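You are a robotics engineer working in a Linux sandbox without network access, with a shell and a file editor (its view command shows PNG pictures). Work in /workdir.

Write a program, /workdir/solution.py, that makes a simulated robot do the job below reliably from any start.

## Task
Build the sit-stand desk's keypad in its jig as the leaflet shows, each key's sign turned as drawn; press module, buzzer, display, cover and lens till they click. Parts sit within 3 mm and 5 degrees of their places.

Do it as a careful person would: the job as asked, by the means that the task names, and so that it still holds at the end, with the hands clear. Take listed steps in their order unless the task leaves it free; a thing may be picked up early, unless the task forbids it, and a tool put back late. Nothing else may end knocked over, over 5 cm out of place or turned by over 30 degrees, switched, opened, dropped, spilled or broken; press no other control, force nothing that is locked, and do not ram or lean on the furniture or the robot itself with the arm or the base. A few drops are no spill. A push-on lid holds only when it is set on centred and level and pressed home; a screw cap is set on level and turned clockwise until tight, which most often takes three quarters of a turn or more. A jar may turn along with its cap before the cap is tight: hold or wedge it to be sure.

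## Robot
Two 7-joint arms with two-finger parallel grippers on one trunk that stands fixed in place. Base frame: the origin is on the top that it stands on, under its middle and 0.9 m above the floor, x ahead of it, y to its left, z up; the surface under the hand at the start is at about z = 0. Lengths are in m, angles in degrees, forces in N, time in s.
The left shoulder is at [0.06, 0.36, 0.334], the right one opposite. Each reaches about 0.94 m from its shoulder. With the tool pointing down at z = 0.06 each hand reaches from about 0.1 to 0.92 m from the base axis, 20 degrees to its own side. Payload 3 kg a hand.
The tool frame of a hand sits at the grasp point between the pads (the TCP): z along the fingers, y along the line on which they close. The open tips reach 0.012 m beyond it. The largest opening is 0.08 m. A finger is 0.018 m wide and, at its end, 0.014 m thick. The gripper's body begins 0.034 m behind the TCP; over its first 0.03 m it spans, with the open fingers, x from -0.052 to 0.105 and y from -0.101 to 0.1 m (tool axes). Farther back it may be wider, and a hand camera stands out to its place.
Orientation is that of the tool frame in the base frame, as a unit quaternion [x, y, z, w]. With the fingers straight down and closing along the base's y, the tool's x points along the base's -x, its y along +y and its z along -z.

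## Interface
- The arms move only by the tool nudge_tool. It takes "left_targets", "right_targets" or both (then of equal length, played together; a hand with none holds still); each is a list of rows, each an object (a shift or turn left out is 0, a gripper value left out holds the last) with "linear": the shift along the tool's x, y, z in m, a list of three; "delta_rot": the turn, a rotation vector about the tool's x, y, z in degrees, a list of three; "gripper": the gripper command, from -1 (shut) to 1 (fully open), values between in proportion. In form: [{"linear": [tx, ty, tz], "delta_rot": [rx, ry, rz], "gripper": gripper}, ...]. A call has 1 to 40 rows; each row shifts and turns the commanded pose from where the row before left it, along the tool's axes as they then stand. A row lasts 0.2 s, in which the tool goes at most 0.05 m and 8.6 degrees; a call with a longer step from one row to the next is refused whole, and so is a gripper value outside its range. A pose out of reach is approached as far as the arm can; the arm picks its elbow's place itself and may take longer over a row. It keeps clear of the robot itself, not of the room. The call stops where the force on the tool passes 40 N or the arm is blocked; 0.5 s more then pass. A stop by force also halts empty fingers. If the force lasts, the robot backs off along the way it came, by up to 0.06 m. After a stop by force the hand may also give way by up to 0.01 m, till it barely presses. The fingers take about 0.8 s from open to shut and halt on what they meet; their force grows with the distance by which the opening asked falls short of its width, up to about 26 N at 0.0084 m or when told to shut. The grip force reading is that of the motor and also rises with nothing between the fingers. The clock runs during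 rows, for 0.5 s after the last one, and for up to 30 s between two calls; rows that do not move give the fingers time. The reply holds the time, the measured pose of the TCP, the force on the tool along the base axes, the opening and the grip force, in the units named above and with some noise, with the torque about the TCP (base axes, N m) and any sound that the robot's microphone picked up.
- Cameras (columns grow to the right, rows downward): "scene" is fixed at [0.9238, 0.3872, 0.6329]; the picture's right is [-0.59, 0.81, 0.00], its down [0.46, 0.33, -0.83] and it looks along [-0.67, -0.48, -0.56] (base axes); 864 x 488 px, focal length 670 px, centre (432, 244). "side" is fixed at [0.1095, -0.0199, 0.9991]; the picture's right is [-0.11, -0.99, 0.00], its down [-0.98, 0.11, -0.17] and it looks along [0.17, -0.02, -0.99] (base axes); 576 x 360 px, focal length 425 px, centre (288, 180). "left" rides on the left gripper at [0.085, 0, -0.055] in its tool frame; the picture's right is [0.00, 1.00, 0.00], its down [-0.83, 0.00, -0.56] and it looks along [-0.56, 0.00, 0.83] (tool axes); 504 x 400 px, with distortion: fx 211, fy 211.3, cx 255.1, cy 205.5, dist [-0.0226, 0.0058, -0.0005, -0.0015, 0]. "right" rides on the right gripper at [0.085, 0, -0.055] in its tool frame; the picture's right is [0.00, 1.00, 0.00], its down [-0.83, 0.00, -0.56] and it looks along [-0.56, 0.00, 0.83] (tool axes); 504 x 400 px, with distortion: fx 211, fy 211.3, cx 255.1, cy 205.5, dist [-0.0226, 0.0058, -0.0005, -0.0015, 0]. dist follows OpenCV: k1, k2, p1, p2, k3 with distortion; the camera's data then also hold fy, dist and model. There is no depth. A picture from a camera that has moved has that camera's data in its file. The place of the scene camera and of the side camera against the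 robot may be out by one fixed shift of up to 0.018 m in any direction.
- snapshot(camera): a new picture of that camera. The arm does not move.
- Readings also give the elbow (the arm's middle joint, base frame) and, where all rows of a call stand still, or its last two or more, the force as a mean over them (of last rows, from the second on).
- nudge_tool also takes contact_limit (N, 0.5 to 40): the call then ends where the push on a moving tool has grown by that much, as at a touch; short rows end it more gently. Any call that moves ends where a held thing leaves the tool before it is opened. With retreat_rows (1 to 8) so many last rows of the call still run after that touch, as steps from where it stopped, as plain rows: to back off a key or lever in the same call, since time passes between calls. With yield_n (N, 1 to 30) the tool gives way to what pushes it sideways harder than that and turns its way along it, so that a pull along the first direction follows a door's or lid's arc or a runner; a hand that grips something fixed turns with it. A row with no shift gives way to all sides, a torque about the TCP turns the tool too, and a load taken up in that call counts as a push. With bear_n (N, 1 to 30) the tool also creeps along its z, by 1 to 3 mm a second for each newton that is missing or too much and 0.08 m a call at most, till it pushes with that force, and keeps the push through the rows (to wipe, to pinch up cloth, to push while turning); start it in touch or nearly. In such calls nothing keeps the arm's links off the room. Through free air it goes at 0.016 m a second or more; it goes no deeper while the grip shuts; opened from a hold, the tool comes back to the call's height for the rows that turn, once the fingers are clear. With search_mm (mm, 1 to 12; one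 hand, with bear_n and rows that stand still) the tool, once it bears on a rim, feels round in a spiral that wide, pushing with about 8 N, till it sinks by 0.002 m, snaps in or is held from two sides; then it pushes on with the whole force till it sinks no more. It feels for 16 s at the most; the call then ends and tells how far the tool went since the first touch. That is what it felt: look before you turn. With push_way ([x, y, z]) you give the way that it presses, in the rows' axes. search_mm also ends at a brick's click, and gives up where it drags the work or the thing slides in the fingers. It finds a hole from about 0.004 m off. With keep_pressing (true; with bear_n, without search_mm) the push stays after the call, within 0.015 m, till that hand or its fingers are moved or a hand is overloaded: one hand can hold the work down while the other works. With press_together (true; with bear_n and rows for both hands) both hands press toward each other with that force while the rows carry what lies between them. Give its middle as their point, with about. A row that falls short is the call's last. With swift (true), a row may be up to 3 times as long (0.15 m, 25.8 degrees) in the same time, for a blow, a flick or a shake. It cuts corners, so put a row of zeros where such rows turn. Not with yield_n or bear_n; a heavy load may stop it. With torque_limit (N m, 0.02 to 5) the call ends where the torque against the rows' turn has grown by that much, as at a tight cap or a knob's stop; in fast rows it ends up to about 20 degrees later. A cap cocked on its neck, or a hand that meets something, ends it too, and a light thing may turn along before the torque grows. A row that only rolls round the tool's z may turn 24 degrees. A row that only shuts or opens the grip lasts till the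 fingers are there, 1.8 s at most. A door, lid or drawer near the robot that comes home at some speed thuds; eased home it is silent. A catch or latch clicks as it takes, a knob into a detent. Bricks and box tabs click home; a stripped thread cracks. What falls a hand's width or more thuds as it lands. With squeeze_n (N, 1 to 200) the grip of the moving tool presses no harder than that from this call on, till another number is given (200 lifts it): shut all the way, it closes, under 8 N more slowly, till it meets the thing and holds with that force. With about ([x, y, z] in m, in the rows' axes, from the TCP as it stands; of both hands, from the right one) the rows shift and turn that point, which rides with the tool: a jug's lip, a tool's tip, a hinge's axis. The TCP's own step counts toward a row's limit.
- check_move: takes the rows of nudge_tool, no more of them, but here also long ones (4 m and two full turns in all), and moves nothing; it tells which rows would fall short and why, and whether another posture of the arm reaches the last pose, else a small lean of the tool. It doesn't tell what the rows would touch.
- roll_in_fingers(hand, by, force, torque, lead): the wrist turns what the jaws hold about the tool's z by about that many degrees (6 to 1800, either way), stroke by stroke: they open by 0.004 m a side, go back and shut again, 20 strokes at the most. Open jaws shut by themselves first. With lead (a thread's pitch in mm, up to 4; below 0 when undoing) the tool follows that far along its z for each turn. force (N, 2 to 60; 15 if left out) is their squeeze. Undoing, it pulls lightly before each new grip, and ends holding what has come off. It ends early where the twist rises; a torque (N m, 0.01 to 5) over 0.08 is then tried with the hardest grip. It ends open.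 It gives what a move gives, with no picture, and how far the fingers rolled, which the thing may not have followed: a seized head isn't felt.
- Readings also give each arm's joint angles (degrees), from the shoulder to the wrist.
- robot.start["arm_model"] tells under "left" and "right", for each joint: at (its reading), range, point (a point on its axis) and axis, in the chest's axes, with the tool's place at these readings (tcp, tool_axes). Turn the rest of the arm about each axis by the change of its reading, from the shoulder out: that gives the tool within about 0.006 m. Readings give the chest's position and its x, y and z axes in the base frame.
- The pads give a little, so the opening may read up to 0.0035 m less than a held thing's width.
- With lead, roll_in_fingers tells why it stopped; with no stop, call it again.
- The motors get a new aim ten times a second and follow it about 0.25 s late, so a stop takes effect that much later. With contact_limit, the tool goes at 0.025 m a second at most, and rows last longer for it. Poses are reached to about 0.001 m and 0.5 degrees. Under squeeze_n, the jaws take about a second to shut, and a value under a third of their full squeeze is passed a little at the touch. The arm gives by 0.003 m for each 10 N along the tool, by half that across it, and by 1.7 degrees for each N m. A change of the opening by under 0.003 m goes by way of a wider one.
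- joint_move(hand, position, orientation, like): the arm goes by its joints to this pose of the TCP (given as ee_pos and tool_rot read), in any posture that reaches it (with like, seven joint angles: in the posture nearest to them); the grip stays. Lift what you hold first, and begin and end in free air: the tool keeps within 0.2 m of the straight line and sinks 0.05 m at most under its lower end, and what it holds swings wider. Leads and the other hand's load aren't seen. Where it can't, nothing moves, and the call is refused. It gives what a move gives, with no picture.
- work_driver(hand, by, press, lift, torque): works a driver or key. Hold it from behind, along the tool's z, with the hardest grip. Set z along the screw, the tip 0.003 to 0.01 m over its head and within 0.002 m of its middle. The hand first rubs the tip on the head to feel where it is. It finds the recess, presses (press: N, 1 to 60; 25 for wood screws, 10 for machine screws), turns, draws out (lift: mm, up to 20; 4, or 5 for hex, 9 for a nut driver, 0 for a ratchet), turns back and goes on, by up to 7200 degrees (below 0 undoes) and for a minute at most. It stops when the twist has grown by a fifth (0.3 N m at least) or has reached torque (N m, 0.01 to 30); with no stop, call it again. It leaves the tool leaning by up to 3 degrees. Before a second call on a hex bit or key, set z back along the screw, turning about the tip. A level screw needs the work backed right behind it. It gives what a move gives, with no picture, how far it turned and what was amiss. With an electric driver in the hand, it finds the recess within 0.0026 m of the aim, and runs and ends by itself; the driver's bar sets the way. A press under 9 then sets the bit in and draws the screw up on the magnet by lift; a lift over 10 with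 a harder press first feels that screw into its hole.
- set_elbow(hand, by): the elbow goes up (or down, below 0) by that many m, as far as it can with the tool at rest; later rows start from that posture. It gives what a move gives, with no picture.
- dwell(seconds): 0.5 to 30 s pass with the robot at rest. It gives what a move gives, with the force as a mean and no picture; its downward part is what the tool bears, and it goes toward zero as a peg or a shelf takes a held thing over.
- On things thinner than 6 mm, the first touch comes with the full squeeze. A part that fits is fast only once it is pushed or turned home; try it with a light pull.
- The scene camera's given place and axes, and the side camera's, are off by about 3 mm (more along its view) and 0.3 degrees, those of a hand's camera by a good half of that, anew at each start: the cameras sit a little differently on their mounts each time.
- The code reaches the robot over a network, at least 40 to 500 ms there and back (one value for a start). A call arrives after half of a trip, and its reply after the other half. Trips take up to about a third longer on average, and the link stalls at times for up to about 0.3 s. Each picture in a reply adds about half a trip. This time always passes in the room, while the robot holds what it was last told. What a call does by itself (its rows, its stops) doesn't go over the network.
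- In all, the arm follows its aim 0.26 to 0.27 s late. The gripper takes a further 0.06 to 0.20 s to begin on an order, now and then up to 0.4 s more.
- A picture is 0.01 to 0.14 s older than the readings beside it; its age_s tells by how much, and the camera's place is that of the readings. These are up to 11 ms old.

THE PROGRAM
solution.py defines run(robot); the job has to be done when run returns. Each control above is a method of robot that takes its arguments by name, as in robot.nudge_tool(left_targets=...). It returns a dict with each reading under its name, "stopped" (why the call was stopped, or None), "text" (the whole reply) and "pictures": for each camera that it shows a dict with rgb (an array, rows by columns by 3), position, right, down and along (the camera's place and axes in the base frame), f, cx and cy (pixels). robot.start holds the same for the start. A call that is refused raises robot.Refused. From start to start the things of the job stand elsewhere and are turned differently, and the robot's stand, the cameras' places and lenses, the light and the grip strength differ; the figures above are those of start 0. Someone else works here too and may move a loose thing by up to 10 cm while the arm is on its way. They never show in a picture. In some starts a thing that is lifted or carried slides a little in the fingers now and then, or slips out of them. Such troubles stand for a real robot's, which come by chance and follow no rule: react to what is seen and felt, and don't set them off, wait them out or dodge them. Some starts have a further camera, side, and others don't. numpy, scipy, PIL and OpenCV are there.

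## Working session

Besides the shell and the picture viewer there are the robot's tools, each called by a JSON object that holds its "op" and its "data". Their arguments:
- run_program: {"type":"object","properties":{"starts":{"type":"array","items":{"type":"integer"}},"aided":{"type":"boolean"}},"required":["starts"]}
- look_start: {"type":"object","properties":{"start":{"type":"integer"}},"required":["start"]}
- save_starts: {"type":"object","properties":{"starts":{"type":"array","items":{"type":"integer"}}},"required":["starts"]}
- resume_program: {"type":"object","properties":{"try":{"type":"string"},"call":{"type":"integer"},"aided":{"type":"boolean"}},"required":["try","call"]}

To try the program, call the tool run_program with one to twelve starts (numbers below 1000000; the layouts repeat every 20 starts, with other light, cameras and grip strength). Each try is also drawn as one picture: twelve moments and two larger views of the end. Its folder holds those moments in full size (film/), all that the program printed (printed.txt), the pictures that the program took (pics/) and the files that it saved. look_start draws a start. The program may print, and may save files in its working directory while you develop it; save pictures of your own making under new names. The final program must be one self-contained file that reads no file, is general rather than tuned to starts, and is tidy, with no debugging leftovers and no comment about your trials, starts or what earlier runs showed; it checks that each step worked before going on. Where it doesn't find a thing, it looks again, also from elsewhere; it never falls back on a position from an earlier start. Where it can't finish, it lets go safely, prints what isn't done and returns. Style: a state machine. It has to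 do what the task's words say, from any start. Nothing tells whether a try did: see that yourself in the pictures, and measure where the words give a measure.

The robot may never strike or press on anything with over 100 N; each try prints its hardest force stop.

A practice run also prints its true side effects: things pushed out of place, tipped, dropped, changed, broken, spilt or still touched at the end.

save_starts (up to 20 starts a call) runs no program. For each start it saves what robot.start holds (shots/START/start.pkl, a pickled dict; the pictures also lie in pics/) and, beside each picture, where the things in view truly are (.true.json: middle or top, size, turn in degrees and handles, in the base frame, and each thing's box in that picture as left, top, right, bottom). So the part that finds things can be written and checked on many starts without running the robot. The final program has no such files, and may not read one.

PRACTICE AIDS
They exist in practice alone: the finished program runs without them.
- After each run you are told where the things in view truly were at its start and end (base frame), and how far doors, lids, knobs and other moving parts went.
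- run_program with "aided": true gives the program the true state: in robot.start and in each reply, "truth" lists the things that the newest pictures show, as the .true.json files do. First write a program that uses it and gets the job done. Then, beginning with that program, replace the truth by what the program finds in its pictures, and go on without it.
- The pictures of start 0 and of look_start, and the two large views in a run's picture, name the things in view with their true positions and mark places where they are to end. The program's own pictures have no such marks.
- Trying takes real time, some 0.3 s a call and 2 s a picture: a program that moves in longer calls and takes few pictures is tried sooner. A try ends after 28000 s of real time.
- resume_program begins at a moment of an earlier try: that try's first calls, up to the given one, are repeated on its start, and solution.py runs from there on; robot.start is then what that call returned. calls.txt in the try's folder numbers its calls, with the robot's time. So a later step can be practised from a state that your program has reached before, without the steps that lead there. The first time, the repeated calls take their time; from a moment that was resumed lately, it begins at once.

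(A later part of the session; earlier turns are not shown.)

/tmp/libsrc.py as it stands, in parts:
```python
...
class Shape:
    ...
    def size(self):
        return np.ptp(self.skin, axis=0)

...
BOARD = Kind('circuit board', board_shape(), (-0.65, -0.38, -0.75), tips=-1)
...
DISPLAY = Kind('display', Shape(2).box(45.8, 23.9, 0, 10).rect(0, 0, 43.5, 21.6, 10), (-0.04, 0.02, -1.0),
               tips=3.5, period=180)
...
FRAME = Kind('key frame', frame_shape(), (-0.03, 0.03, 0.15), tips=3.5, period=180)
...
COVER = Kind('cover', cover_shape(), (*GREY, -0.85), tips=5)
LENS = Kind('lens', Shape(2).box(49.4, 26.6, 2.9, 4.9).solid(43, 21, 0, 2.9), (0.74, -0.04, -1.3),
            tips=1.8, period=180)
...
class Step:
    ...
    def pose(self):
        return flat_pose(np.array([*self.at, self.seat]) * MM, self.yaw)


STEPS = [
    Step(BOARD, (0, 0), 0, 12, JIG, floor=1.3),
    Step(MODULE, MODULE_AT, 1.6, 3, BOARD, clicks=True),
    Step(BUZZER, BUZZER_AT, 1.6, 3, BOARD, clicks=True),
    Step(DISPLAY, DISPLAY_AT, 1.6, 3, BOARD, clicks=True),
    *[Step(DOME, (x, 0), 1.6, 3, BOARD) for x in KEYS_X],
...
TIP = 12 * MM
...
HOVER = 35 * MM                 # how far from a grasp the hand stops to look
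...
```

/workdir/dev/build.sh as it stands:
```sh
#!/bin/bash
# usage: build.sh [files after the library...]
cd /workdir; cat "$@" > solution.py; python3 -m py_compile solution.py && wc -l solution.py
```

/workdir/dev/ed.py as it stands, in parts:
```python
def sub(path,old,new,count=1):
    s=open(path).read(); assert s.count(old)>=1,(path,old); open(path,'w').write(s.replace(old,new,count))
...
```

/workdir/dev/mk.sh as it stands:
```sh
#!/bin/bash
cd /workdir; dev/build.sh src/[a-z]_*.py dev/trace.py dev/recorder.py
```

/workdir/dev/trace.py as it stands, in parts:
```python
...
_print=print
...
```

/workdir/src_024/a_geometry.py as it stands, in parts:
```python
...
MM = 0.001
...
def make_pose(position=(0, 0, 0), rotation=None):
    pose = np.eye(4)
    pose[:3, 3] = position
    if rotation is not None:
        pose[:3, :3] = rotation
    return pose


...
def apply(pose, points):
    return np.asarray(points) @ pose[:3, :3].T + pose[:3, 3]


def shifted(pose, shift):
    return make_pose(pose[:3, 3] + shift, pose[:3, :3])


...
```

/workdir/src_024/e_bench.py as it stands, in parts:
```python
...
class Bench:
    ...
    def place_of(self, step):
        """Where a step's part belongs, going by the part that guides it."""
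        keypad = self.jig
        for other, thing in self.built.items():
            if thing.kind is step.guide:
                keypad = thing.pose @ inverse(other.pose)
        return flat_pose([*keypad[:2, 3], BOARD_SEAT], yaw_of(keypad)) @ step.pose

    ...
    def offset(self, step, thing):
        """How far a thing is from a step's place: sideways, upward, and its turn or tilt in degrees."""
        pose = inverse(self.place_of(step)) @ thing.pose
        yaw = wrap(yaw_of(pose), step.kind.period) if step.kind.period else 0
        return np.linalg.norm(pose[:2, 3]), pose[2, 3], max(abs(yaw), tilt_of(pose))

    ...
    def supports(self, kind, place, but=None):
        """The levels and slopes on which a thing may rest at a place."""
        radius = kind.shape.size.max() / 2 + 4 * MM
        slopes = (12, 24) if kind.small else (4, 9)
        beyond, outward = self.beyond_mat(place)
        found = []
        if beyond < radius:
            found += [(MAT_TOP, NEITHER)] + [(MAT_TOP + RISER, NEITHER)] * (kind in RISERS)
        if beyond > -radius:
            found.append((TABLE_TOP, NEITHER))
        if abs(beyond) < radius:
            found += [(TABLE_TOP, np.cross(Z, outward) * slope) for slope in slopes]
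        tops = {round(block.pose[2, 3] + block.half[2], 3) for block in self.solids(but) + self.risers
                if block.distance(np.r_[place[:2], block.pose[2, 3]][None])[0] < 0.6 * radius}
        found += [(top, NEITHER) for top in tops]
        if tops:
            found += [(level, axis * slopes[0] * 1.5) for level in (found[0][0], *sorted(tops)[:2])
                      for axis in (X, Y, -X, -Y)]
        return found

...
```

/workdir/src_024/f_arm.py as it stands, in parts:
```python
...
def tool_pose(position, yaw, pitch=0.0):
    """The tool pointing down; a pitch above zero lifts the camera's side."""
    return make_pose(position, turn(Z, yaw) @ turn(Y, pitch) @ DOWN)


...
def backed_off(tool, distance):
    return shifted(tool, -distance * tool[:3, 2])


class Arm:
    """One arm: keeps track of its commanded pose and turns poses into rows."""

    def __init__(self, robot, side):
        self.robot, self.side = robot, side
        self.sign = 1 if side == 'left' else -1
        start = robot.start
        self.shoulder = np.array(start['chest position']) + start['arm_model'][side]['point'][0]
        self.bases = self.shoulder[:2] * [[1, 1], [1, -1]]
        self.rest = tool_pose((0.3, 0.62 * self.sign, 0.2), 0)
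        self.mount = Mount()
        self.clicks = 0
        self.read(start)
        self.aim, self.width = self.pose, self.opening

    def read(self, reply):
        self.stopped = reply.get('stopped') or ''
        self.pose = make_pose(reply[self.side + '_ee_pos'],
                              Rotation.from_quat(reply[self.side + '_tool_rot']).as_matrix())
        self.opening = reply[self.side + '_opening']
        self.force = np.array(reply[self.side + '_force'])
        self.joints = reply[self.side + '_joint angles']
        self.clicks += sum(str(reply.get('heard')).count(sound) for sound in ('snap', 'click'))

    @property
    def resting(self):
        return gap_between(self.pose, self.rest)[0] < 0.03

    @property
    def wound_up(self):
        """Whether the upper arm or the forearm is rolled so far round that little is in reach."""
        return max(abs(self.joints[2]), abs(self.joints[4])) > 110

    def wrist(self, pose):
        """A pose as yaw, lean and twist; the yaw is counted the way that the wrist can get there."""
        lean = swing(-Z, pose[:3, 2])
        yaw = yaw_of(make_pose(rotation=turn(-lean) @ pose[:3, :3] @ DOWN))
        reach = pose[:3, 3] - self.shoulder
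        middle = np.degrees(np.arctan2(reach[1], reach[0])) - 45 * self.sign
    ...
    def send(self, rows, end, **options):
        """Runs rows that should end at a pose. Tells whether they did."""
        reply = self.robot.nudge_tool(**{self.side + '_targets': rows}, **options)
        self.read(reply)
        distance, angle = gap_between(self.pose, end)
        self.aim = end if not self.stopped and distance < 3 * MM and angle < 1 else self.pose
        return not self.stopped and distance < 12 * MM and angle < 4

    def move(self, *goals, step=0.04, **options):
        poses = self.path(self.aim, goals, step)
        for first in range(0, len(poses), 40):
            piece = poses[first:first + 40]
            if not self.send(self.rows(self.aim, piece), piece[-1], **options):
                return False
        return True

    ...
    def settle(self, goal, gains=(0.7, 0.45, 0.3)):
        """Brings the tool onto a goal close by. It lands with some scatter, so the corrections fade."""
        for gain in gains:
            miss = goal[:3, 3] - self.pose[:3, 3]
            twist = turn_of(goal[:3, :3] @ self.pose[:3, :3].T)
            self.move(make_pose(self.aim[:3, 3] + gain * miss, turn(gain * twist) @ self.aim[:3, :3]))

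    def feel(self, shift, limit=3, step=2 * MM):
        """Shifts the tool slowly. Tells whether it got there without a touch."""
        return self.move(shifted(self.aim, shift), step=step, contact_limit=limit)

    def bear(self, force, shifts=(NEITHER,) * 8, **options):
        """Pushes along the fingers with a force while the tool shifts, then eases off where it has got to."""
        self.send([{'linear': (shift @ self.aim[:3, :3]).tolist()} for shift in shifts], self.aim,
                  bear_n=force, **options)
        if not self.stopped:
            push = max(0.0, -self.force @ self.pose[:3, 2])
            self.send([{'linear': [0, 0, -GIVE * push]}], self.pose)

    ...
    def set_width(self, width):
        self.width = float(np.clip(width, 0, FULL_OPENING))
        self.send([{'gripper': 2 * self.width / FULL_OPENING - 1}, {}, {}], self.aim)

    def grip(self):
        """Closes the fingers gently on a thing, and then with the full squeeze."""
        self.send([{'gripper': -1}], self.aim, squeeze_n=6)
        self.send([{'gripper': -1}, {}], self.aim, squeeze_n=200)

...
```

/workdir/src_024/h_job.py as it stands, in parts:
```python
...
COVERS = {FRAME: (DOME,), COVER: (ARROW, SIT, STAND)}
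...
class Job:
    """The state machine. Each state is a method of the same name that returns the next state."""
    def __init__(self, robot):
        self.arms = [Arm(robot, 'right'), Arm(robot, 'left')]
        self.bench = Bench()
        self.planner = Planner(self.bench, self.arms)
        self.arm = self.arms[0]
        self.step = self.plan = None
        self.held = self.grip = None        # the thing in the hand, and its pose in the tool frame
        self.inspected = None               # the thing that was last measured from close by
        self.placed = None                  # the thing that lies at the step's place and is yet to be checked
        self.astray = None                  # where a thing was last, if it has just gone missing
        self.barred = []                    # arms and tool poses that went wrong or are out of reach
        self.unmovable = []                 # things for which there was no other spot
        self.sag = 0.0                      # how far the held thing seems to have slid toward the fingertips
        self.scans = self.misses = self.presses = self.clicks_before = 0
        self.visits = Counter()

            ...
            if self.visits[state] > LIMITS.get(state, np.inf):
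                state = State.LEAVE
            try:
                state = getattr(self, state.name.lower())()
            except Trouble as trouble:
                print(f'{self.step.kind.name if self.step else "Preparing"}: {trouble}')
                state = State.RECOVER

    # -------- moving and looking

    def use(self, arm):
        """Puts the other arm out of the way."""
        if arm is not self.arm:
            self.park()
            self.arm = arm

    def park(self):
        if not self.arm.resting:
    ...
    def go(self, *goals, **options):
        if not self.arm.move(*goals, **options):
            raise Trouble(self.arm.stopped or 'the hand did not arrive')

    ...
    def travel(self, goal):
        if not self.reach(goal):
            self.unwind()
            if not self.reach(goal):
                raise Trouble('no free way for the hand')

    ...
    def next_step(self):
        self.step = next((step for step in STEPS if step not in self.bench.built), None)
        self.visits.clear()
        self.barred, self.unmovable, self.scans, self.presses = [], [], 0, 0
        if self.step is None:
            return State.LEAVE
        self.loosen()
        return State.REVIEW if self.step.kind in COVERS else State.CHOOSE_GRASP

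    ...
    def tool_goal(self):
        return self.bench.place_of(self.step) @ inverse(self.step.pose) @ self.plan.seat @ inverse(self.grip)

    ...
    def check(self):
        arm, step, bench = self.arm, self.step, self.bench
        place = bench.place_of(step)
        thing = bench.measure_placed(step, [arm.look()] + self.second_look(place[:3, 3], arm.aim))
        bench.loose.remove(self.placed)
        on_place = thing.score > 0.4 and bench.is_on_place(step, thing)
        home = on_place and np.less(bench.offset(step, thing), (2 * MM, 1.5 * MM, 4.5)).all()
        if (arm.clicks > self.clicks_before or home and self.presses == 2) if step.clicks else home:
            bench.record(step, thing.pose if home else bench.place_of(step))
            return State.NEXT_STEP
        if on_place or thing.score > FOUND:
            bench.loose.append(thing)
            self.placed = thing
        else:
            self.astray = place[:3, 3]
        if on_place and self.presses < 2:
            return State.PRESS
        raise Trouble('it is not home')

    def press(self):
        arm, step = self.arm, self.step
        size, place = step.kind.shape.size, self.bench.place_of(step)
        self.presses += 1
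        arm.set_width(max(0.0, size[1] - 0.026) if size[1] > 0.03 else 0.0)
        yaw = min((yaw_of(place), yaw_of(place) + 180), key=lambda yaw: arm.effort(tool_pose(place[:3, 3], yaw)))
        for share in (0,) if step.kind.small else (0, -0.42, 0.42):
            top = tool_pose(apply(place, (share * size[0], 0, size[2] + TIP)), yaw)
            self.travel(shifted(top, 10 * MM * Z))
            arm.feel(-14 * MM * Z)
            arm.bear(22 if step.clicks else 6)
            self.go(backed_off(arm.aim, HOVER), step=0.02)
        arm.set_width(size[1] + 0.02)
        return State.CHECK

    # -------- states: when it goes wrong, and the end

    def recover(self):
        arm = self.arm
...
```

```bash
cd /workdir && cat dev/ed.py; head -20 src/a_geometry.py; grep -n "clicks" src/*.py dev/*.py | grep -v "^src/b_"; cat /tmp/t2.py; cat dev/st.py
```

```text
def sub(path,old,new,count=1):
    s=open(path).read(); assert s.count(old)>=1,(path,old); open(path,'w').write(s.replace(old,new,count))
def between(path,a,b,new):
    s=open(path).read(); i=s.index(a); j=s.index(b,i+1) if b else len(s); open(path,'w').write(s[:i]+new+s[j:])
import itertools
from collections import Counter
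from dataclasses import dataclass, field
from enum import Enum, auto
from functools import cache, cached_property

import cv2
import numpy as np
from scipy.optimize import differential_evolution
from scipy.spatial.transform import Rotation

MM = 0.001
X, Y, Z = np.eye(3)


# ---------------------------------------------------------------- geometry

def unit(v):
    return v / (np.linalg.norm(v, axis=-1, keepdims=True) + 1e-12)

src/f_arm.py:43:        self.clicks = 0
src/f_arm.py:54:        self.clicks += sum(str(reply.get('heard')).count(sound) for sound in ('snap', 'click'))
src/h_job.py:56:        self.scans = self.misses = self.presses = self.clicks_before = 0
src/h_job.py:296:                self.placed, self.clicks_before = thing, self.arm.clicks
src/h_job.py:444:        self.clicks_before = arm.clicks
src/h_job.py:447:            return arm.clicks == self.clicks_before and arm.pose[2, 3] - goal[2, 3] - rest > height
src/h_job.py:470:        if step.clicks:
src/h_job.py:483:        if (arm.clicks > self.clicks_before or home and self.presses == 2) if step.clicks else home:
src/h_job.py:505:            arm.bear(22 if step.clicks else 6)
exec(open('/workdir/dev/st.py').read())
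d=rundir('024:36'); c=load(d); b,arms=bench_at(d,601)
b.loose=[t for t in b.loose if t.kind is not ARROW]
p=np.array([0.304,-0.325,0.013]); ims=[]
print(b.beyond_mat(p))
V=[view_at(c,i,arms) for i in range(526,602) if c[i][0]=='snapshot']
top=TopView(V,17*MM); taken=[b.leaflet]+b.solids()
for rest in rests_of(ARROW):
    for eye,point,rot in top.candidates(ARROW,rest,4,taken):
        print(np.round(point*1e3),round(yaw_of(make_pose(rotation=rot))), round(rot[2,2]))
        if np.linalg.norm(point[:2]-p[:2])<0.015:
            bv=best_views(point,V)
            for s in b.restings(ARROW,eye,point,rot):
                t=recognise(ARROW,[s],bv); f=fit_shape(ARROW.shape,t.pose,bv,(.1,.1,.1,.1,.1,.1),(1.5,))
                print('    ',pp(s),'->',pp(t.pose),'%.2f %.2f tint %.2f n%d'%(t.score,f.score,t.tint,f.count))
                if rot[2,2]>.5: ims+=[lab(draw(v,[(ARROW.shape,t.pose)],centre=p,half=24,z=4,gain=1.5),'%.2f'%t.score) for v in bv]
W=[view_at(c,i,arms) for i in (776,779)]
for tilt in (8,14,20):
  for yaw in (30,120,210,300):
    s=ARROW.shape.resting(p,turn(np.cross(Z,b.beyond_mat(p)[1])*tilt)@turn(Z,yaw),TABLE_TOP)
    f=fit_shape(ARROW.shape,slide(ARROW.shape,s,W,4*MM).pose,W,(2,2,3,6,6,6),(4,3,2,1.5))
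    if f.score>.45: print(tilt,yaw,pp(f.pose),'%.2f'%f.score); ims+=[lab(draw(v,[(ARROW.shape,f.pose)],centre=p,half=32,z=3,gain=1.5),'%.2f'%f.score) for v in W]
mont(ims[:24],6,'/tmp/a.png')
# bench from a run's states.pkl
exec(open('/workdir/dev/lib.py').read())
from calls import load
ALL={s.kind.name:s.kind for s in STEPS}
def states(d):
    f=open(d+'/states.pkl','rb'); out=[]
    while True:
        try: out.append(pickle.load(f))
        except EOFError: return out
def rundir(a): return _g.glob('/workdir/runs/'+a.replace(':','_start'))[0]
class Rb: start=pickle.load(open('/workdir/shots/0/start.pkl','rb'))
def bench_at(d,n):
    s=[s for s in states(d) if s[0]<=n][-1]; b=Bench()
    b.loose=[Thing(ALL[k],p,sc) for k,p,sc in s[2]]
    b.built={STEPS[i]:Thing(STEPS[i].kind,p) for i,p in s[3].items()}; b.jig=s[4]
    b.mat,b.leaflet,*b.risers=[Block(v['pose'],v['half'],v['round']) for v in s[5]]
    arms=[Arm(Rb,'right'),Arm(Rb,'left')]
    for a,(e,o,w) in zip(arms,s[6]): a.pose=a.aim=a.rest; a.mount.error=e; a.mount.offsets=[o]*99; a.mount.white=w
    return b,arms
def view_at(c,i,arms):
    n,kw,r=c[i]; side=kw['camera']; j=max(k for k in range(i) if side+'_ee_pos' in c[k][2] and c[k][0]!='check_move')
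    return View(r['pictures'][side],tool_of(c[j][2],side),c[j][2][side+'_opening'],arms[side=='left'].mount)
def why(b,pts,but=None):
    names={id(TABLE):'table',id(b.mat):'mat'}
    for i,bl in enumerate(b.obstacles(but)):
        d=bl.distance(pts)
        if d.min()<0.0004: print('    hits',names.get(id(bl),i),np.round(bl.pose[:3,3]*1e3),np.round(bl.half*1e3),'by %.1f'%(d.min()*1e3),'at',np.round(pts[d.argmin()]*1e3))
```

```bash
cd /workdir && python3 - <<'E'
exec(open('dev/ed.py').read())
sub('src/a_geometry.py','import itertools\n','import itertools\nimport re\n')
sub('src/f_arm.py','''    def __init__(self, robot, side):
        self.robot, self.side = robot, side
''','''    def __init__(self, robot, side, sounds):
        self.robot, self.side, self.sounds = robot, side, sounds
''')
sub('src/f_arm.py','        self.clicks = 0\n','')
sub('src/f_arm.py','''        self.clicks += sum(str(reply.get('heard')).count(sound) for sound in ('snap', 'click'))
''','''        self.sounds += re.findall('snap|click|pop', str(reply.get('heard')))
''')
p='src/h_job.py'
sub(p,'''        self.arms = [Arm(robot, 'right'), Arm(robot, 'left')]
''','''        self.sounds = []                    # of catches, since the step began
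        self.arms = [Arm(robot, side, self.sounds) for side in ('right', 'left')]
''')
sub(p,'self.scans = self.misses = self.presses = self.clicks_before = 0','self.scans = self.misses = self.presses = 0')
sub(p,'''    # -------- moving and looking
''','''    @property
    def latched(self):
        """Whether the step's part has clicked home, and has not popped out of its catch since."""
        return bool(self.sounds) and self.sounds[-1] != 'pop'

    # -------- moving and looking
''')
sub(p,'''        self.visits.clear()
''','''        self.visits.clear()
        self.sounds.clear()
''')
sub(p,'self.placed, self.clicks_before = thing, self.arm.clicks','self.placed = thing')
sub(p,'''        self.clicks_before = arm.clicks

''','''
''')
sub(p,'return arm.clicks == self.clicks_before and arm.pose','return not self.latched and arm.pose')
sub(p,'''        if step.clicks:
            arm.bear(14)
''','')
sub(p,'''        if (arm.clicks > self.clicks_before or home and self.presses == 2) if step.clicks else home:
''','''        elsewhere = thing.score > 0.6 and np.greater(bench.offset(step, thing), (3.5 * MM, 4 * MM, 8)).any()
        if self.latched and not elsewhere if step.clicks else home:
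''')
sub(p,'if on_place and self.presses < 2:','if on_place and self.presses < 3:')
sub(p,'''    def press(self):
''','''    def press(self):
        """Pushes a part home with the fingertips, no harder than it takes, since more can spring a catch again."""
''')
sub(p,'''            top = tool_pose(apply(place, (share * size[0], 0, size[2] + TIP)), yaw)
            self.travel(shifted(top, 10 * MM * Z))
            arm.feel(-14 * MM * Z)
            arm.bear(22 if step.clicks else 6)
            self.go(backed_off(arm.aim, HOVER), step=0.02)
''','''            top = tool_pose(apply(place, (share * size[0], 0, size[2] + TIP)), yaw)
            self.travel(shifted(top, 10 * MM * Z))
            heard = len(self.sounds)
            arm.feel(-14 * MM * Z)
            for force in (6, 10, 15, 22) if step.clicks else (6,):
                if len(self.sounds) == heard:
                    arm.bear(force)
            self.go(backed_off(arm.aim, HOVER), step=0.02)
            if self.latched:
                break
''')
sub('src/e_bench.py','radius = kind.shape.size.max() / 2 + 4 * MM','radius = np.linalg.norm(kind.shape.size[:2]) / 2 + 6 * MM')
sub('dev/st.py',"[Arm(Rb,'right'),Arm(Rb,'left')]","[Arm(Rb,'right',[]),Arm(Rb,'left',[])]")
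E
grep -n "Arm(" dev/*.py | head
cat > dev/x_pull.py <<'E'


# ================= development only: short job and pull tests on the lens
STEPS[:] = [s for s in STEPS if s.kind in (BOARD, DISPLAY, FRAME, COVER, LENS)]
COVERS.clear()
_leave = Job.leave
def _test(job):
    step = STEPS[-1]
    if step in job.bench.built:
        job.step = step; arm = job.arm; grip = job.tool_goal(); grip = shifted(grip, 1.0*MM*Z)
        place = job.bench.place_of(step)
        def say(tag): _print(tag, 'z %.1f' % (arm.pose[2,3]*1e3), arm.force, 'o%.1f' % (arm.opening*1e3), job.sounds)
        def pull():
            job.sounds.clear()
            job.travel(shifted(grip, 0.03*Z)); arm.set_width(0.036)
            arm.move(shifted(grip, 0.006*Z), step=0.01); arm.settle(shifted(grip, 0.006*Z))
            arm.feel(-0.008*Z); arm.grip(); say('gripped')
            for i in range(6):
                arm.move(shifted(arm.aim, 0.0008*Z), step=0.01); arm.send([{}]*2, arm.aim); say(' pull')
                if job.sounds: break
            arm.feel(-0.008*Z, limit=1.5); arm.set_width(0.036); say('released'); arm.move(shifted(grip, 0.03*Z), step=0.01)
        def press(forces):
            job.sounds.clear(); arm.set_width(0.0)
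            top = make_pose(apply(place, (0, 0, step.kind.shape.size[2] + TIP + 0.01)), grip[:3, :3])
            arm.move(top, step=0.01); arm.feel(-0.014*Z); say('touched')
            for f in forces:
                arm.bear(f); say(' bear %d' % f)
                if 'pop' in job.sounds: break
            arm.move(shifted(grip, 0.03*Z), step=0.01)
        pull(); press([5, 7, 9, 12, 15]); pull(); press([])
    return _leave(job)
Job.leave = _test
E
dev/build.sh src/[a-z]_*.py dev/trace.py dev/x_pull.py dev/recorder.py
```

```text
dev/e1.py:6:    L,R=Arm(robot,'left'),Arm(robot,'right')
dev/e2.py:59:    L,R=Arm(robot,'left'),Arm(robot,'right')
dev/e3.py:61:    L,R=Arm(robot,'left'),Arm(robot,'right')
dev/e4.py:61:    L,R=Arm(robot,'left'),Arm(robot,'right')
dev/e5.py:35:    L,R=Arm(robot,'left'),Arm(robot,'right')
dev/k1.py:4:arms={s:Arm(Rb,s) for s in('left','right')}
dev/p1.py:21:arms=[Arm(Rb,'right'),Arm(Rb,'left')]
dev/r3.py:4:arms={1:Arm(Rb,'left'),-1:Arm(Rb,'right')}
dev/s1.py:3:arms=[Arm(Rb,'right'),Arm(Rb,'left')]
dev/s5.py:3:    c=load(rundir(a)); arms=[Arm(Rb,'right'),Arm(Rb,'left')]
2243 solution.py
```

{"op": "run_program", "data": {"starts": [59,43,52,48], "aided": true}}

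```text
start 59: the program ran to its end; ended at 388 s after 361 calls; force stops 0; side effects: none; picture: runs/027_start59/film.png
truly, at the start (base frame, m): circuit board middle [0.43, 0.185, 0.019], turned -90.0 degrees; key dome middle [0.485, 0.179, 0.005], turned 150.0 degrees; key dome middle [0.337, 0.37, 0.005], turned 180.0 degrees; key dome middle [0.315, -0.045, 0.013], turned 170.0 degrees; key dome middle [0.294, 0.183, 0.013], turned 8.0 degrees; key frame middle [0.34, 0.085, 0.013], turned -90.0 degrees; arrow keycap middle [0.228, -0.242, 0.016], turned -56.0 degrees; arrow keycap middle [0.337, -0.084, 0.016], turned -79.0 degrees; sit keycap middle [0.202, -0.12, 0.016], turned -5.0 degrees; stand keycap middle [0.284, -0.1, 0.016], turned 119.0 degrees; radio module middle [0.291, 0.255, 0.013], turned 126.0 degrees; buzzer middle [0.371, 0.286, 0.013], turned 24.0 degrees; height display middle [0.365, 0.226, 0.013], turned 167.0 degrees; keypad cover middle [0.43, -0.085, 0.015], turned -90.0 degrees; display lens middle [0.34, -0.212, 0.019], turned -90.0 degrees; spray bottle trigger middle [0.69, 0.33, 0.225], turned to -0.0 degrees (shut 0.0, open 20.0)
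truly, at the end (base frame, m): circuit board middle [0.25, 0.05, 0.017], turned -90.0 degrees; key dome middle [0.485, 0.179, 0.005], turned 150.0 degrees; key dome middle [0.337, 0.37, 0.005], turned 180.0 degrees; key dome middle [0.315, -0.045, 0.013], turned 170.0 degrees; key dome middle [0.294, 0.183, 0.013], turned 8.0 degrees; key frame middle [0.25, 0.021, 0.021], turned -90.0 degrees; arrow keycap middle [0.228, -0.242, 0.016], turned -56.0 degrees; arrow keycap middle [0.337, -0.084, 0.016], turned -79.0 degrees; sit keycap middle [0.202, -0.12, 0.016], turned -5.0 degrees; stand keycap middle [0.284, -0.1, 0.016], turned 119.0 degrees; radio module middle [0.291, 0.255, 0.013], turned 126.0 degrees; buzzer middle [0.371, 0.286, 0.013], turned 23.0 degrees; height display middle [0.26, 0.118, 0.021], turned 90.0 degrees; keypad cover middle [0.25, 0.051, 0.023], turned -90.0 degrees; display lens middle [0.26, 0.118, 0.031], turned -90.0 degrees; sponge middle [0.43, 0.51, 0.016]
truly, parts that move: spray bottle trigger turns from 0 (shut) to 20 (open) degrees: -0 at the start, -0 to -0 on the way, -0 at the end
gripped z 42.9 [ 0.1 -0.4 -1. ] o25.8 []
 pull z 43.2 [-2.2  2.   0.1] o25.8 []
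 pull z 43.2 [-2.2  1.7 -0.7] o25.8 []
 pull z 44.1 [-0.4  0.7 -1. ] o25.8 []
 pull z 45.3 [-2.7  0.7 -3.3] o25.8 []
 pull z 45.4 [-2.6  0.2 -3.7] o25.8 []
 pull z 46.7 [-2.3 -0.6 -3.7] o25.8 []
released z 44.6 [-0.4  0.3  0.6] o36.0 []
touched z 46.5 [0.  0.5 0.5] o0.1 []
 bear 5 z 46.4 [-0.6 -1.1  3.5] o0.1 []
 bear 7 z 46.4 [ 1.6 -3.   2.5] o0.1 []
 bear 9 z 46.3 [ 0.1 -3.3  5. ] o0.1 []
 bear 12 z 46.4 [-0.5  0.   0.3] o0.1 []
 bear 15 z 45.9 [ 0.  -0.5  3.1] o0.1 ['pop']
gripped z 43.1 [ 0.3  0.2 -0.2] o25.9 ['snap']
 pull z 43.1 [-0.4  0.2  0.8] o25.9 ['snap']
released z 42.9 [ 0.7  0.4 -0.9] o35.5 ['snap']
touched z 46.3 [-0.8  0.   0.4] o0.0 []
The keypad is built.

start 43: the program ran to its end; ended at 422 s after 382 calls; force stops 0; side effects: none; picture: runs/027_start43/film.png
truly, at the start (base frame, m): circuit board middle [0.43, 0.185, 0.019], turned -90.0 degrees; key dome middle [0.316, 0.346, 0.013], turned 17.0 degrees; key dome middle [0.198, 0.29, 0.013], turned 20.0 degrees; key dome middle [0.358, 0.322, 0.013], turned -6.0 degrees; key dome middle [0.216, 0.203, 0.013], turned -14.0 degrees; key frame middle [0.331, 0.059, 0.013], turned -84.0 degrees; arrow keycap middle [0.359, -0.063, 0.016], turned 19.0 degrees; arrow keycap middle [0.243, -0.186, 0.016], turned -34.0 degrees; sit keycap middle [0.357, -0.156, 0.016], turned 152.0 degrees; stand keycap middle [0.38, -0.301, 0.008], turned 65.0 degrees; radio module middle [0.39, 0.328, 0.013], turned 58.0 degrees; buzzer middle [0.271, 0.321, 0.013], turned -55.0 degrees; height display middle [0.281, 0.191, 0.013], turned 37.0 degrees; keypad cover middle [0.43, -0.085, 0.015], turned -90.0 degrees; display lens middle [0.34, -0.212, 0.019], turned -90.0 degrees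; spray bottle trigger middle [0.699, 0.339, 0.225], turned to -0.0 degrees (shut 0.0, open 20.0)
truly, at the end (base frame, m): circuit board middle [0.25, 0.051, 0.017], turned -90.0 degrees; key dome middle [0.316, 0.346, 0.013], turned 17.0 degrees; key dome middle [0.198, 0.29, 0.013], turned 20.0 degrees; key dome middle [0.358, 0.322, 0.013], turned -6.0 degrees; key dome middle [0.216, 0.203, 0.013], turned -14.0 degrees; key frame middle [0.25, 0.022, 0.021], turned -90.0 degrees; arrow keycap middle [0.359, -0.063, 0.016], turned 19.0 degrees; arrow keycap middle [0.243, -0.186, 0.016], turned -34.0 degrees; sit keycap middle [0.357, -0.156, 0.016], turned 152.0 degrees; stand keycap middle [0.38, -0.301, 0.008], turned 65.0 degrees; radio module middle [0.39, 0.328, 0.013], turned 58.0 degrees; buzzer middle [0.271, 0.321, 0.013], turned -56.0 degrees; height display middle [0.26, 0.119, 0.021], turned 90.0 degrees; keypad cover middle [0.25, 0.051, 0.023], turned -90.0 degrees; display lens middle [0.26, 0.119, 0.031], turned -90.0 degrees; sponge middle [0.43, 0.51, 0.016]
truly, parts that move: spray bottle trigger turns from 0 (shut) to 20 (open) degrees: -0 at the start, -0 to -0 on the way, -0 at the end
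gripped z 42.9 [ 1.   0.8 -0.1] o26.0 []
 pull z 43.3 [-0.8 -0.7 -0.5] o26.0 []
 pull z 43.5 [-0.1 -0.5 -0.2] o26.0 []
 pull z 44.9 [ 0.2 -0.2 -1.7] o26.0 []
 pull z 45.2 [ 0.  -0.6 -1.7] o26.0 []
 pull z 45.6 [ 0.   0.9 -2.8] o26.0 []
 pull z 46.9 [ 0.8 -0.3 -2.7] o26.0 []
released z 42.8 [ 0.  -0.1  0.2] o36.2 []
touched z 46.5 [-0.2 -0.5  0.6] o0.0 []
 bear 5 z 46.5 [-0.7  0.   1.9] o0.0 []
 bear 7 z 46.5 [-2.3 -0.5  3.7] o0.0 []
 bear 9 z 46.5 [-1.7  1.1  3.2] o0.0 []
 bear 12 z 46.5 [-1.7  1.5  3.2] o0.0 []
 bear 15 z 46.4 [-0.7 -1.5  5.1] o0.0 []
gripped z 43.0 [ 1.2 -0.1  0.3] o25.9 []
 pull z 43.4 [ 0.1  0.2 -1.9] o25.9 []
 pull z 43.4 [ 0.  -0.9 -1.5] o25.9 []
 pull z 43.9 [-0.9  0.3 -1.1] o25.9 []
 pull z 45.3 [-1.3  0.6 -1. ] o25.9 []
 pull z 46.2 [ 0.7  0.5 -1.2] o25.9 []
 pull z 46.8 [-0.2  0.3 -2.1] o25.9 []
released z 42.8 [-0.2 -0.1  0.7] o35.9 []
touched z 46.4 [-0.5 -0.2  0.2] o0.0 []
The keypad is built.

start 52: the program ran to its end; ended at 481 s after 376 calls; force stops 0; side effects: none; picture: runs/027_start52/film.png
truly, at the start (base frame, m): circuit board middle [0.43, 0.085, 0.019], turned -90.0 degrees; key dome middle [0.33, 0.23, 0.013], turned 30.0 degrees; key dome middle [0.417, 0.219, 0.013], turned -25.0 degrees; key dome middle [0.259, 0.237, 0.013], turned 26.0 degrees; key dome middle [0.196, 0.14, 0.013], turned -117.0 degrees; key frame middle [0.338, -0.075, 0.013], turned -96.0 degrees; arrow keycap middle [0.27, -0.32, 0.016], turned -93.0 degrees; arrow keycap middle [0.405, -0.05, 0.016], turned -92.0 degrees; sit keycap middle [0.353, -0.246, 0.016], turned -176.0 degrees; stand keycap middle [0.371, -0.175, 0.016], turned 32.0 degrees; radio module middle [0.313, 0.266, 0.005], turned -179.0 degrees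; buzzer middle [0.483, -0.013, 0.005], turned -75.0 degrees; height display middle [0.337, 0.046, 0.013], turned -49.0 degrees; keypad cover middle [0.448, -0.255, 0.015], turned -91.0 degrees; display lens middle [0.34, -0.312, 0.019], turned -90.0 degrees; spray bottle trigger middle [0.723, 0.271, 0.225], turned to -0.0 degrees (shut 0.0, open 20.0)
truly, at the end (base frame, m): circuit board middle [0.25, -0.05, 0.017], turned -90.0 degrees; key dome middle [0.33, 0.23, 0.013], turned 30.0 degrees; key dome middle [0.417, 0.219, 0.013], turned -25.0 degrees; key dome middle [0.259, 0.237, 0.013], turned 26.0 degrees; key dome middle [0.196, 0.14, 0.013], turned -117.0 degrees; key frame middle [0.25, -0.079, 0.021], turned -90.0 degrees; arrow keycap middle [0.27, -0.32, 0.016], turned -93.0 degrees; arrow keycap middle [0.405, -0.05, 0.016], turned -92.0 degrees; sit keycap middle [0.353, -0.246, 0.016], turned -176.0 degrees; stand keycap middle [0.371, -0.175, 0.016], turned 32.0 degrees; radio module middle [0.313, 0.266, 0.005], turned -179.0 degrees; height display middle [0.26, 0.017, 0.021], turned -90.0 degrees; keypad cover middle [0.25, -0.05, 0.023], turned -91.0 degrees; display lens middle [0.261, 0.017, 0.031], turned -90.0 degrees; sponge middle [0.43, 0.41, 0.016]; blue microfibre cloth middle [0.609, -0.55, 0.009]
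truly, parts that move: spray bottle trigger turns from 0 (shut) to 20 (open) degrees: -0 at the start, -0 to -0 on the way, -0 at the end
gripped z 42.9 [ 0.4 -0.1  0.2] o26.0 []
 pull z 42.9 [-0.4 -0.4  0.4] o26.0 []
 pull z 43.6 [-1.7  2.1 -1.8] o26.0 []
 pull z 45.5 [-0.6  0.2 -1.2] o26.0 ['pop']
released z 44.5 [-0.3  0.4  0. ] o35.6 ['pop', 'snap']
touched z 46.5 [0.4 0.2 1.2] o0.0 []
 bear 5 z 46.5 [0.1 0.2 0.8] o0.0 []
 bear 7 z 46.5 [-0.1  1.2  1.1] o0.0 []
 bear 9 z 46.6 [-0.3 -0.1  0.2] o0.0 []
 bear 12 z 46.5 [0.  0.7 1.8] o0.0 []
 bear 15 z 46.5 [ 0.  -0.2  2. ] o0.0 []
gripped z 43.0 [ 0.3  0.1 -0.3] o25.9 []
 pull z 43.7 [ 0.5  0.2 -0.3] o25.9 []
 pull z 44.2 [-0.3  0.3 -0.3] o25.9 []
 pull z 44.3 [-0.3 -0.2 -1.5] o25.9 []
 pull z 45.4 [ 0.8  1.3 -2. ] o25.9 []
 pull z 46.1 [-0.2  0.4 -1.7] o25.9 []
 pull z 46.6 [-0.6  0.2 -1.7] o25.9 []
released z 43.0 [0.1 0.8 0.7] o36.0 []
touched z 46.5 [-0.5  0.1  0.8] o0.0 []
The keypad is built.

start 48: the program ran to its end; ended at 508 s after 403 calls; force stops 0; side effects: none; picture: runs/027_start48/film.png
truly, at the start (base frame, m): circuit board middle [0.43, 0.085, 0.019], turned -90.0 degrees; key dome middle [0.457, 0.213, 0.013], turned -174.0 degrees; key dome middle [0.199, -0.063, 0.013], turned 103.0 degrees; key dome middle [0.305, -0.185, 0.013], turned -25.0 degrees; key dome middle [0.348, 0.23, 0.013], turned -56.0 degrees; key frame middle [0.34, -0.015, 0.013], turned -90.0 degrees; arrow keycap middle [0.394, -0.318, 0.016], turned -75.0 degrees; arrow keycap middle [0.229, -0.191, 0.016], turned -102.0 degrees; sit keycap middle [0.314, -0.143, 0.016], turned 27.0 degrees; stand keycap middle [0.214, -0.234, 0.016], turned -90.0 degrees; radio module middle [0.362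, -0.151, 0.013], turned 16.0 degrees; buzzer middle [0.196, 0.177, 0.013], turned 38.0 degrees; height display middle [0.298, 0.275, 0.01], turned 55.0 degrees; keypad cover middle [0.422, -0.147, 0.015], turned 93.0 degrees; display lens middle [0.34, -0.312, 0.019], turned -90.0 degrees; spray bottle trigger middle [0.741, 0.254, 0.225], turned to -0.0 degrees (shut 0.0, open 20.0)
truly, at the end (base frame, m): circuit board middle [0.25, -0.051, 0.017], turned -90.0 degrees; key dome middle [0.457, 0.213, 0.013], turned -174.0 degrees; key dome middle [0.199, -0.063, 0.013], turned 103.0 degrees; key dome middle [0.305, -0.185, 0.013], turned -25.0 degrees; key dome middle [0.348, 0.23, 0.013], turned -56.0 degrees; key frame middle [0.25, -0.08, 0.021], turned -90.0 degrees; arrow keycap middle [0.394, -0.318, 0.016], turned -75.0 degrees; arrow keycap middle [0.229, -0.191, 0.016], turned -102.0 degrees; sit keycap middle [0.356, -0.11, 0.016], turned 11.0 degrees; stand keycap middle [0.214, -0.234, 0.016], turned -90.0 degrees; radio module middle [0.361, -0.151, 0.013], turned 16.0 degrees; buzzer middle [0.196, 0.177, 0.013], turned 38.0 degrees; height display middle [0.26, 0.017, 0.021], turned 89.0 degrees; keypad cover middle [0.25, -0.051, 0.023], turned -91.0 degrees; display lens middle [0.261, 0.017, 0.031], turned -90.0 degrees; sponge middle [0.43, 0.41, 0.016]
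truly, parts that move: spray bottle trigger turns from 0 (shut) to 20 (open) degrees: -0 at the start, -0 to -0 on the way, -0 at the end
cover: the fingers met something on the way down
gripped z 42.9 [ 0.3 -1.  -0.3] o26.1 []
 pull z 42.9 [0.5 0.6 0.1] o26.1 []
 pull z 43.8 [ 0.  -0.6 -2.5] o26.1 []
 pull z 44.7 [ 0.4  0.  -2.1] o26.1 []
 pull z 45.4 [ 0.8  0.1 -1.4] o26.1 []
 pull z 46.4 [-0.1 -0.4 -2.4] o26.1 []
 pull z 46.9 [ 0.6  0.6 -2. ] o26.1 []
released z 43.7 [-0.1 -0.7  0.6] o35.6 []
touched z 46.5 [-0.9  0.2  1.6] o0.1 []
 bear 5 z 46.5 [-0.3  0.2  0.6] o0.1 []
 bear 7 z 46.4 [-0.4 -2.   2. ] o0.1 []
 bear 9 z 47.3 [0.  0.4 0.3] o0.1 []
 bear 12 z 46.2 [-0.2 -0.1  0.6] o0.1 []
 bear 15 z 46.1 [-0.7  0.3  1.4] o0.1 []
gripped z 42.8 [ 0.6  0.4 -0.5] o25.9 []
 pull z 43.5 [0.  0.6 0.6] o25.9 []
 pull z 44.0 [0.4 3.2 0.5] o25.9 []
 pull z 44.3 [0.3 2.4 0.7] o25.9 []
 pull z 45.6 [ 0.4  2.6 -2. ] o25.9 []
 pull z 45.6 [ 0.6  2.5 -2.1] o25.9 []
 pull z 47.9 [ 0.2  0.  -0.1] o25.9 ['pop']
released z 43.3 [0.1 0.2 0. ] o36.0 ['pop', 'snap']
touched z 46.7 [ 0.  -0.2 -0.1] o0.0 []
The keypad is built.
```

```bash
cd /workdir && dev/mk.sh && cp -r src src_028 && tail -5 runs/027_start59/calls.txt
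```

```text
2211 solution.py
357 377.8 s nudge_tool
358 379.7 s nudge_tool
359 381.0 s nudge_tool
360 381.2 s check_move
361 388.2 s nudge_tool
```

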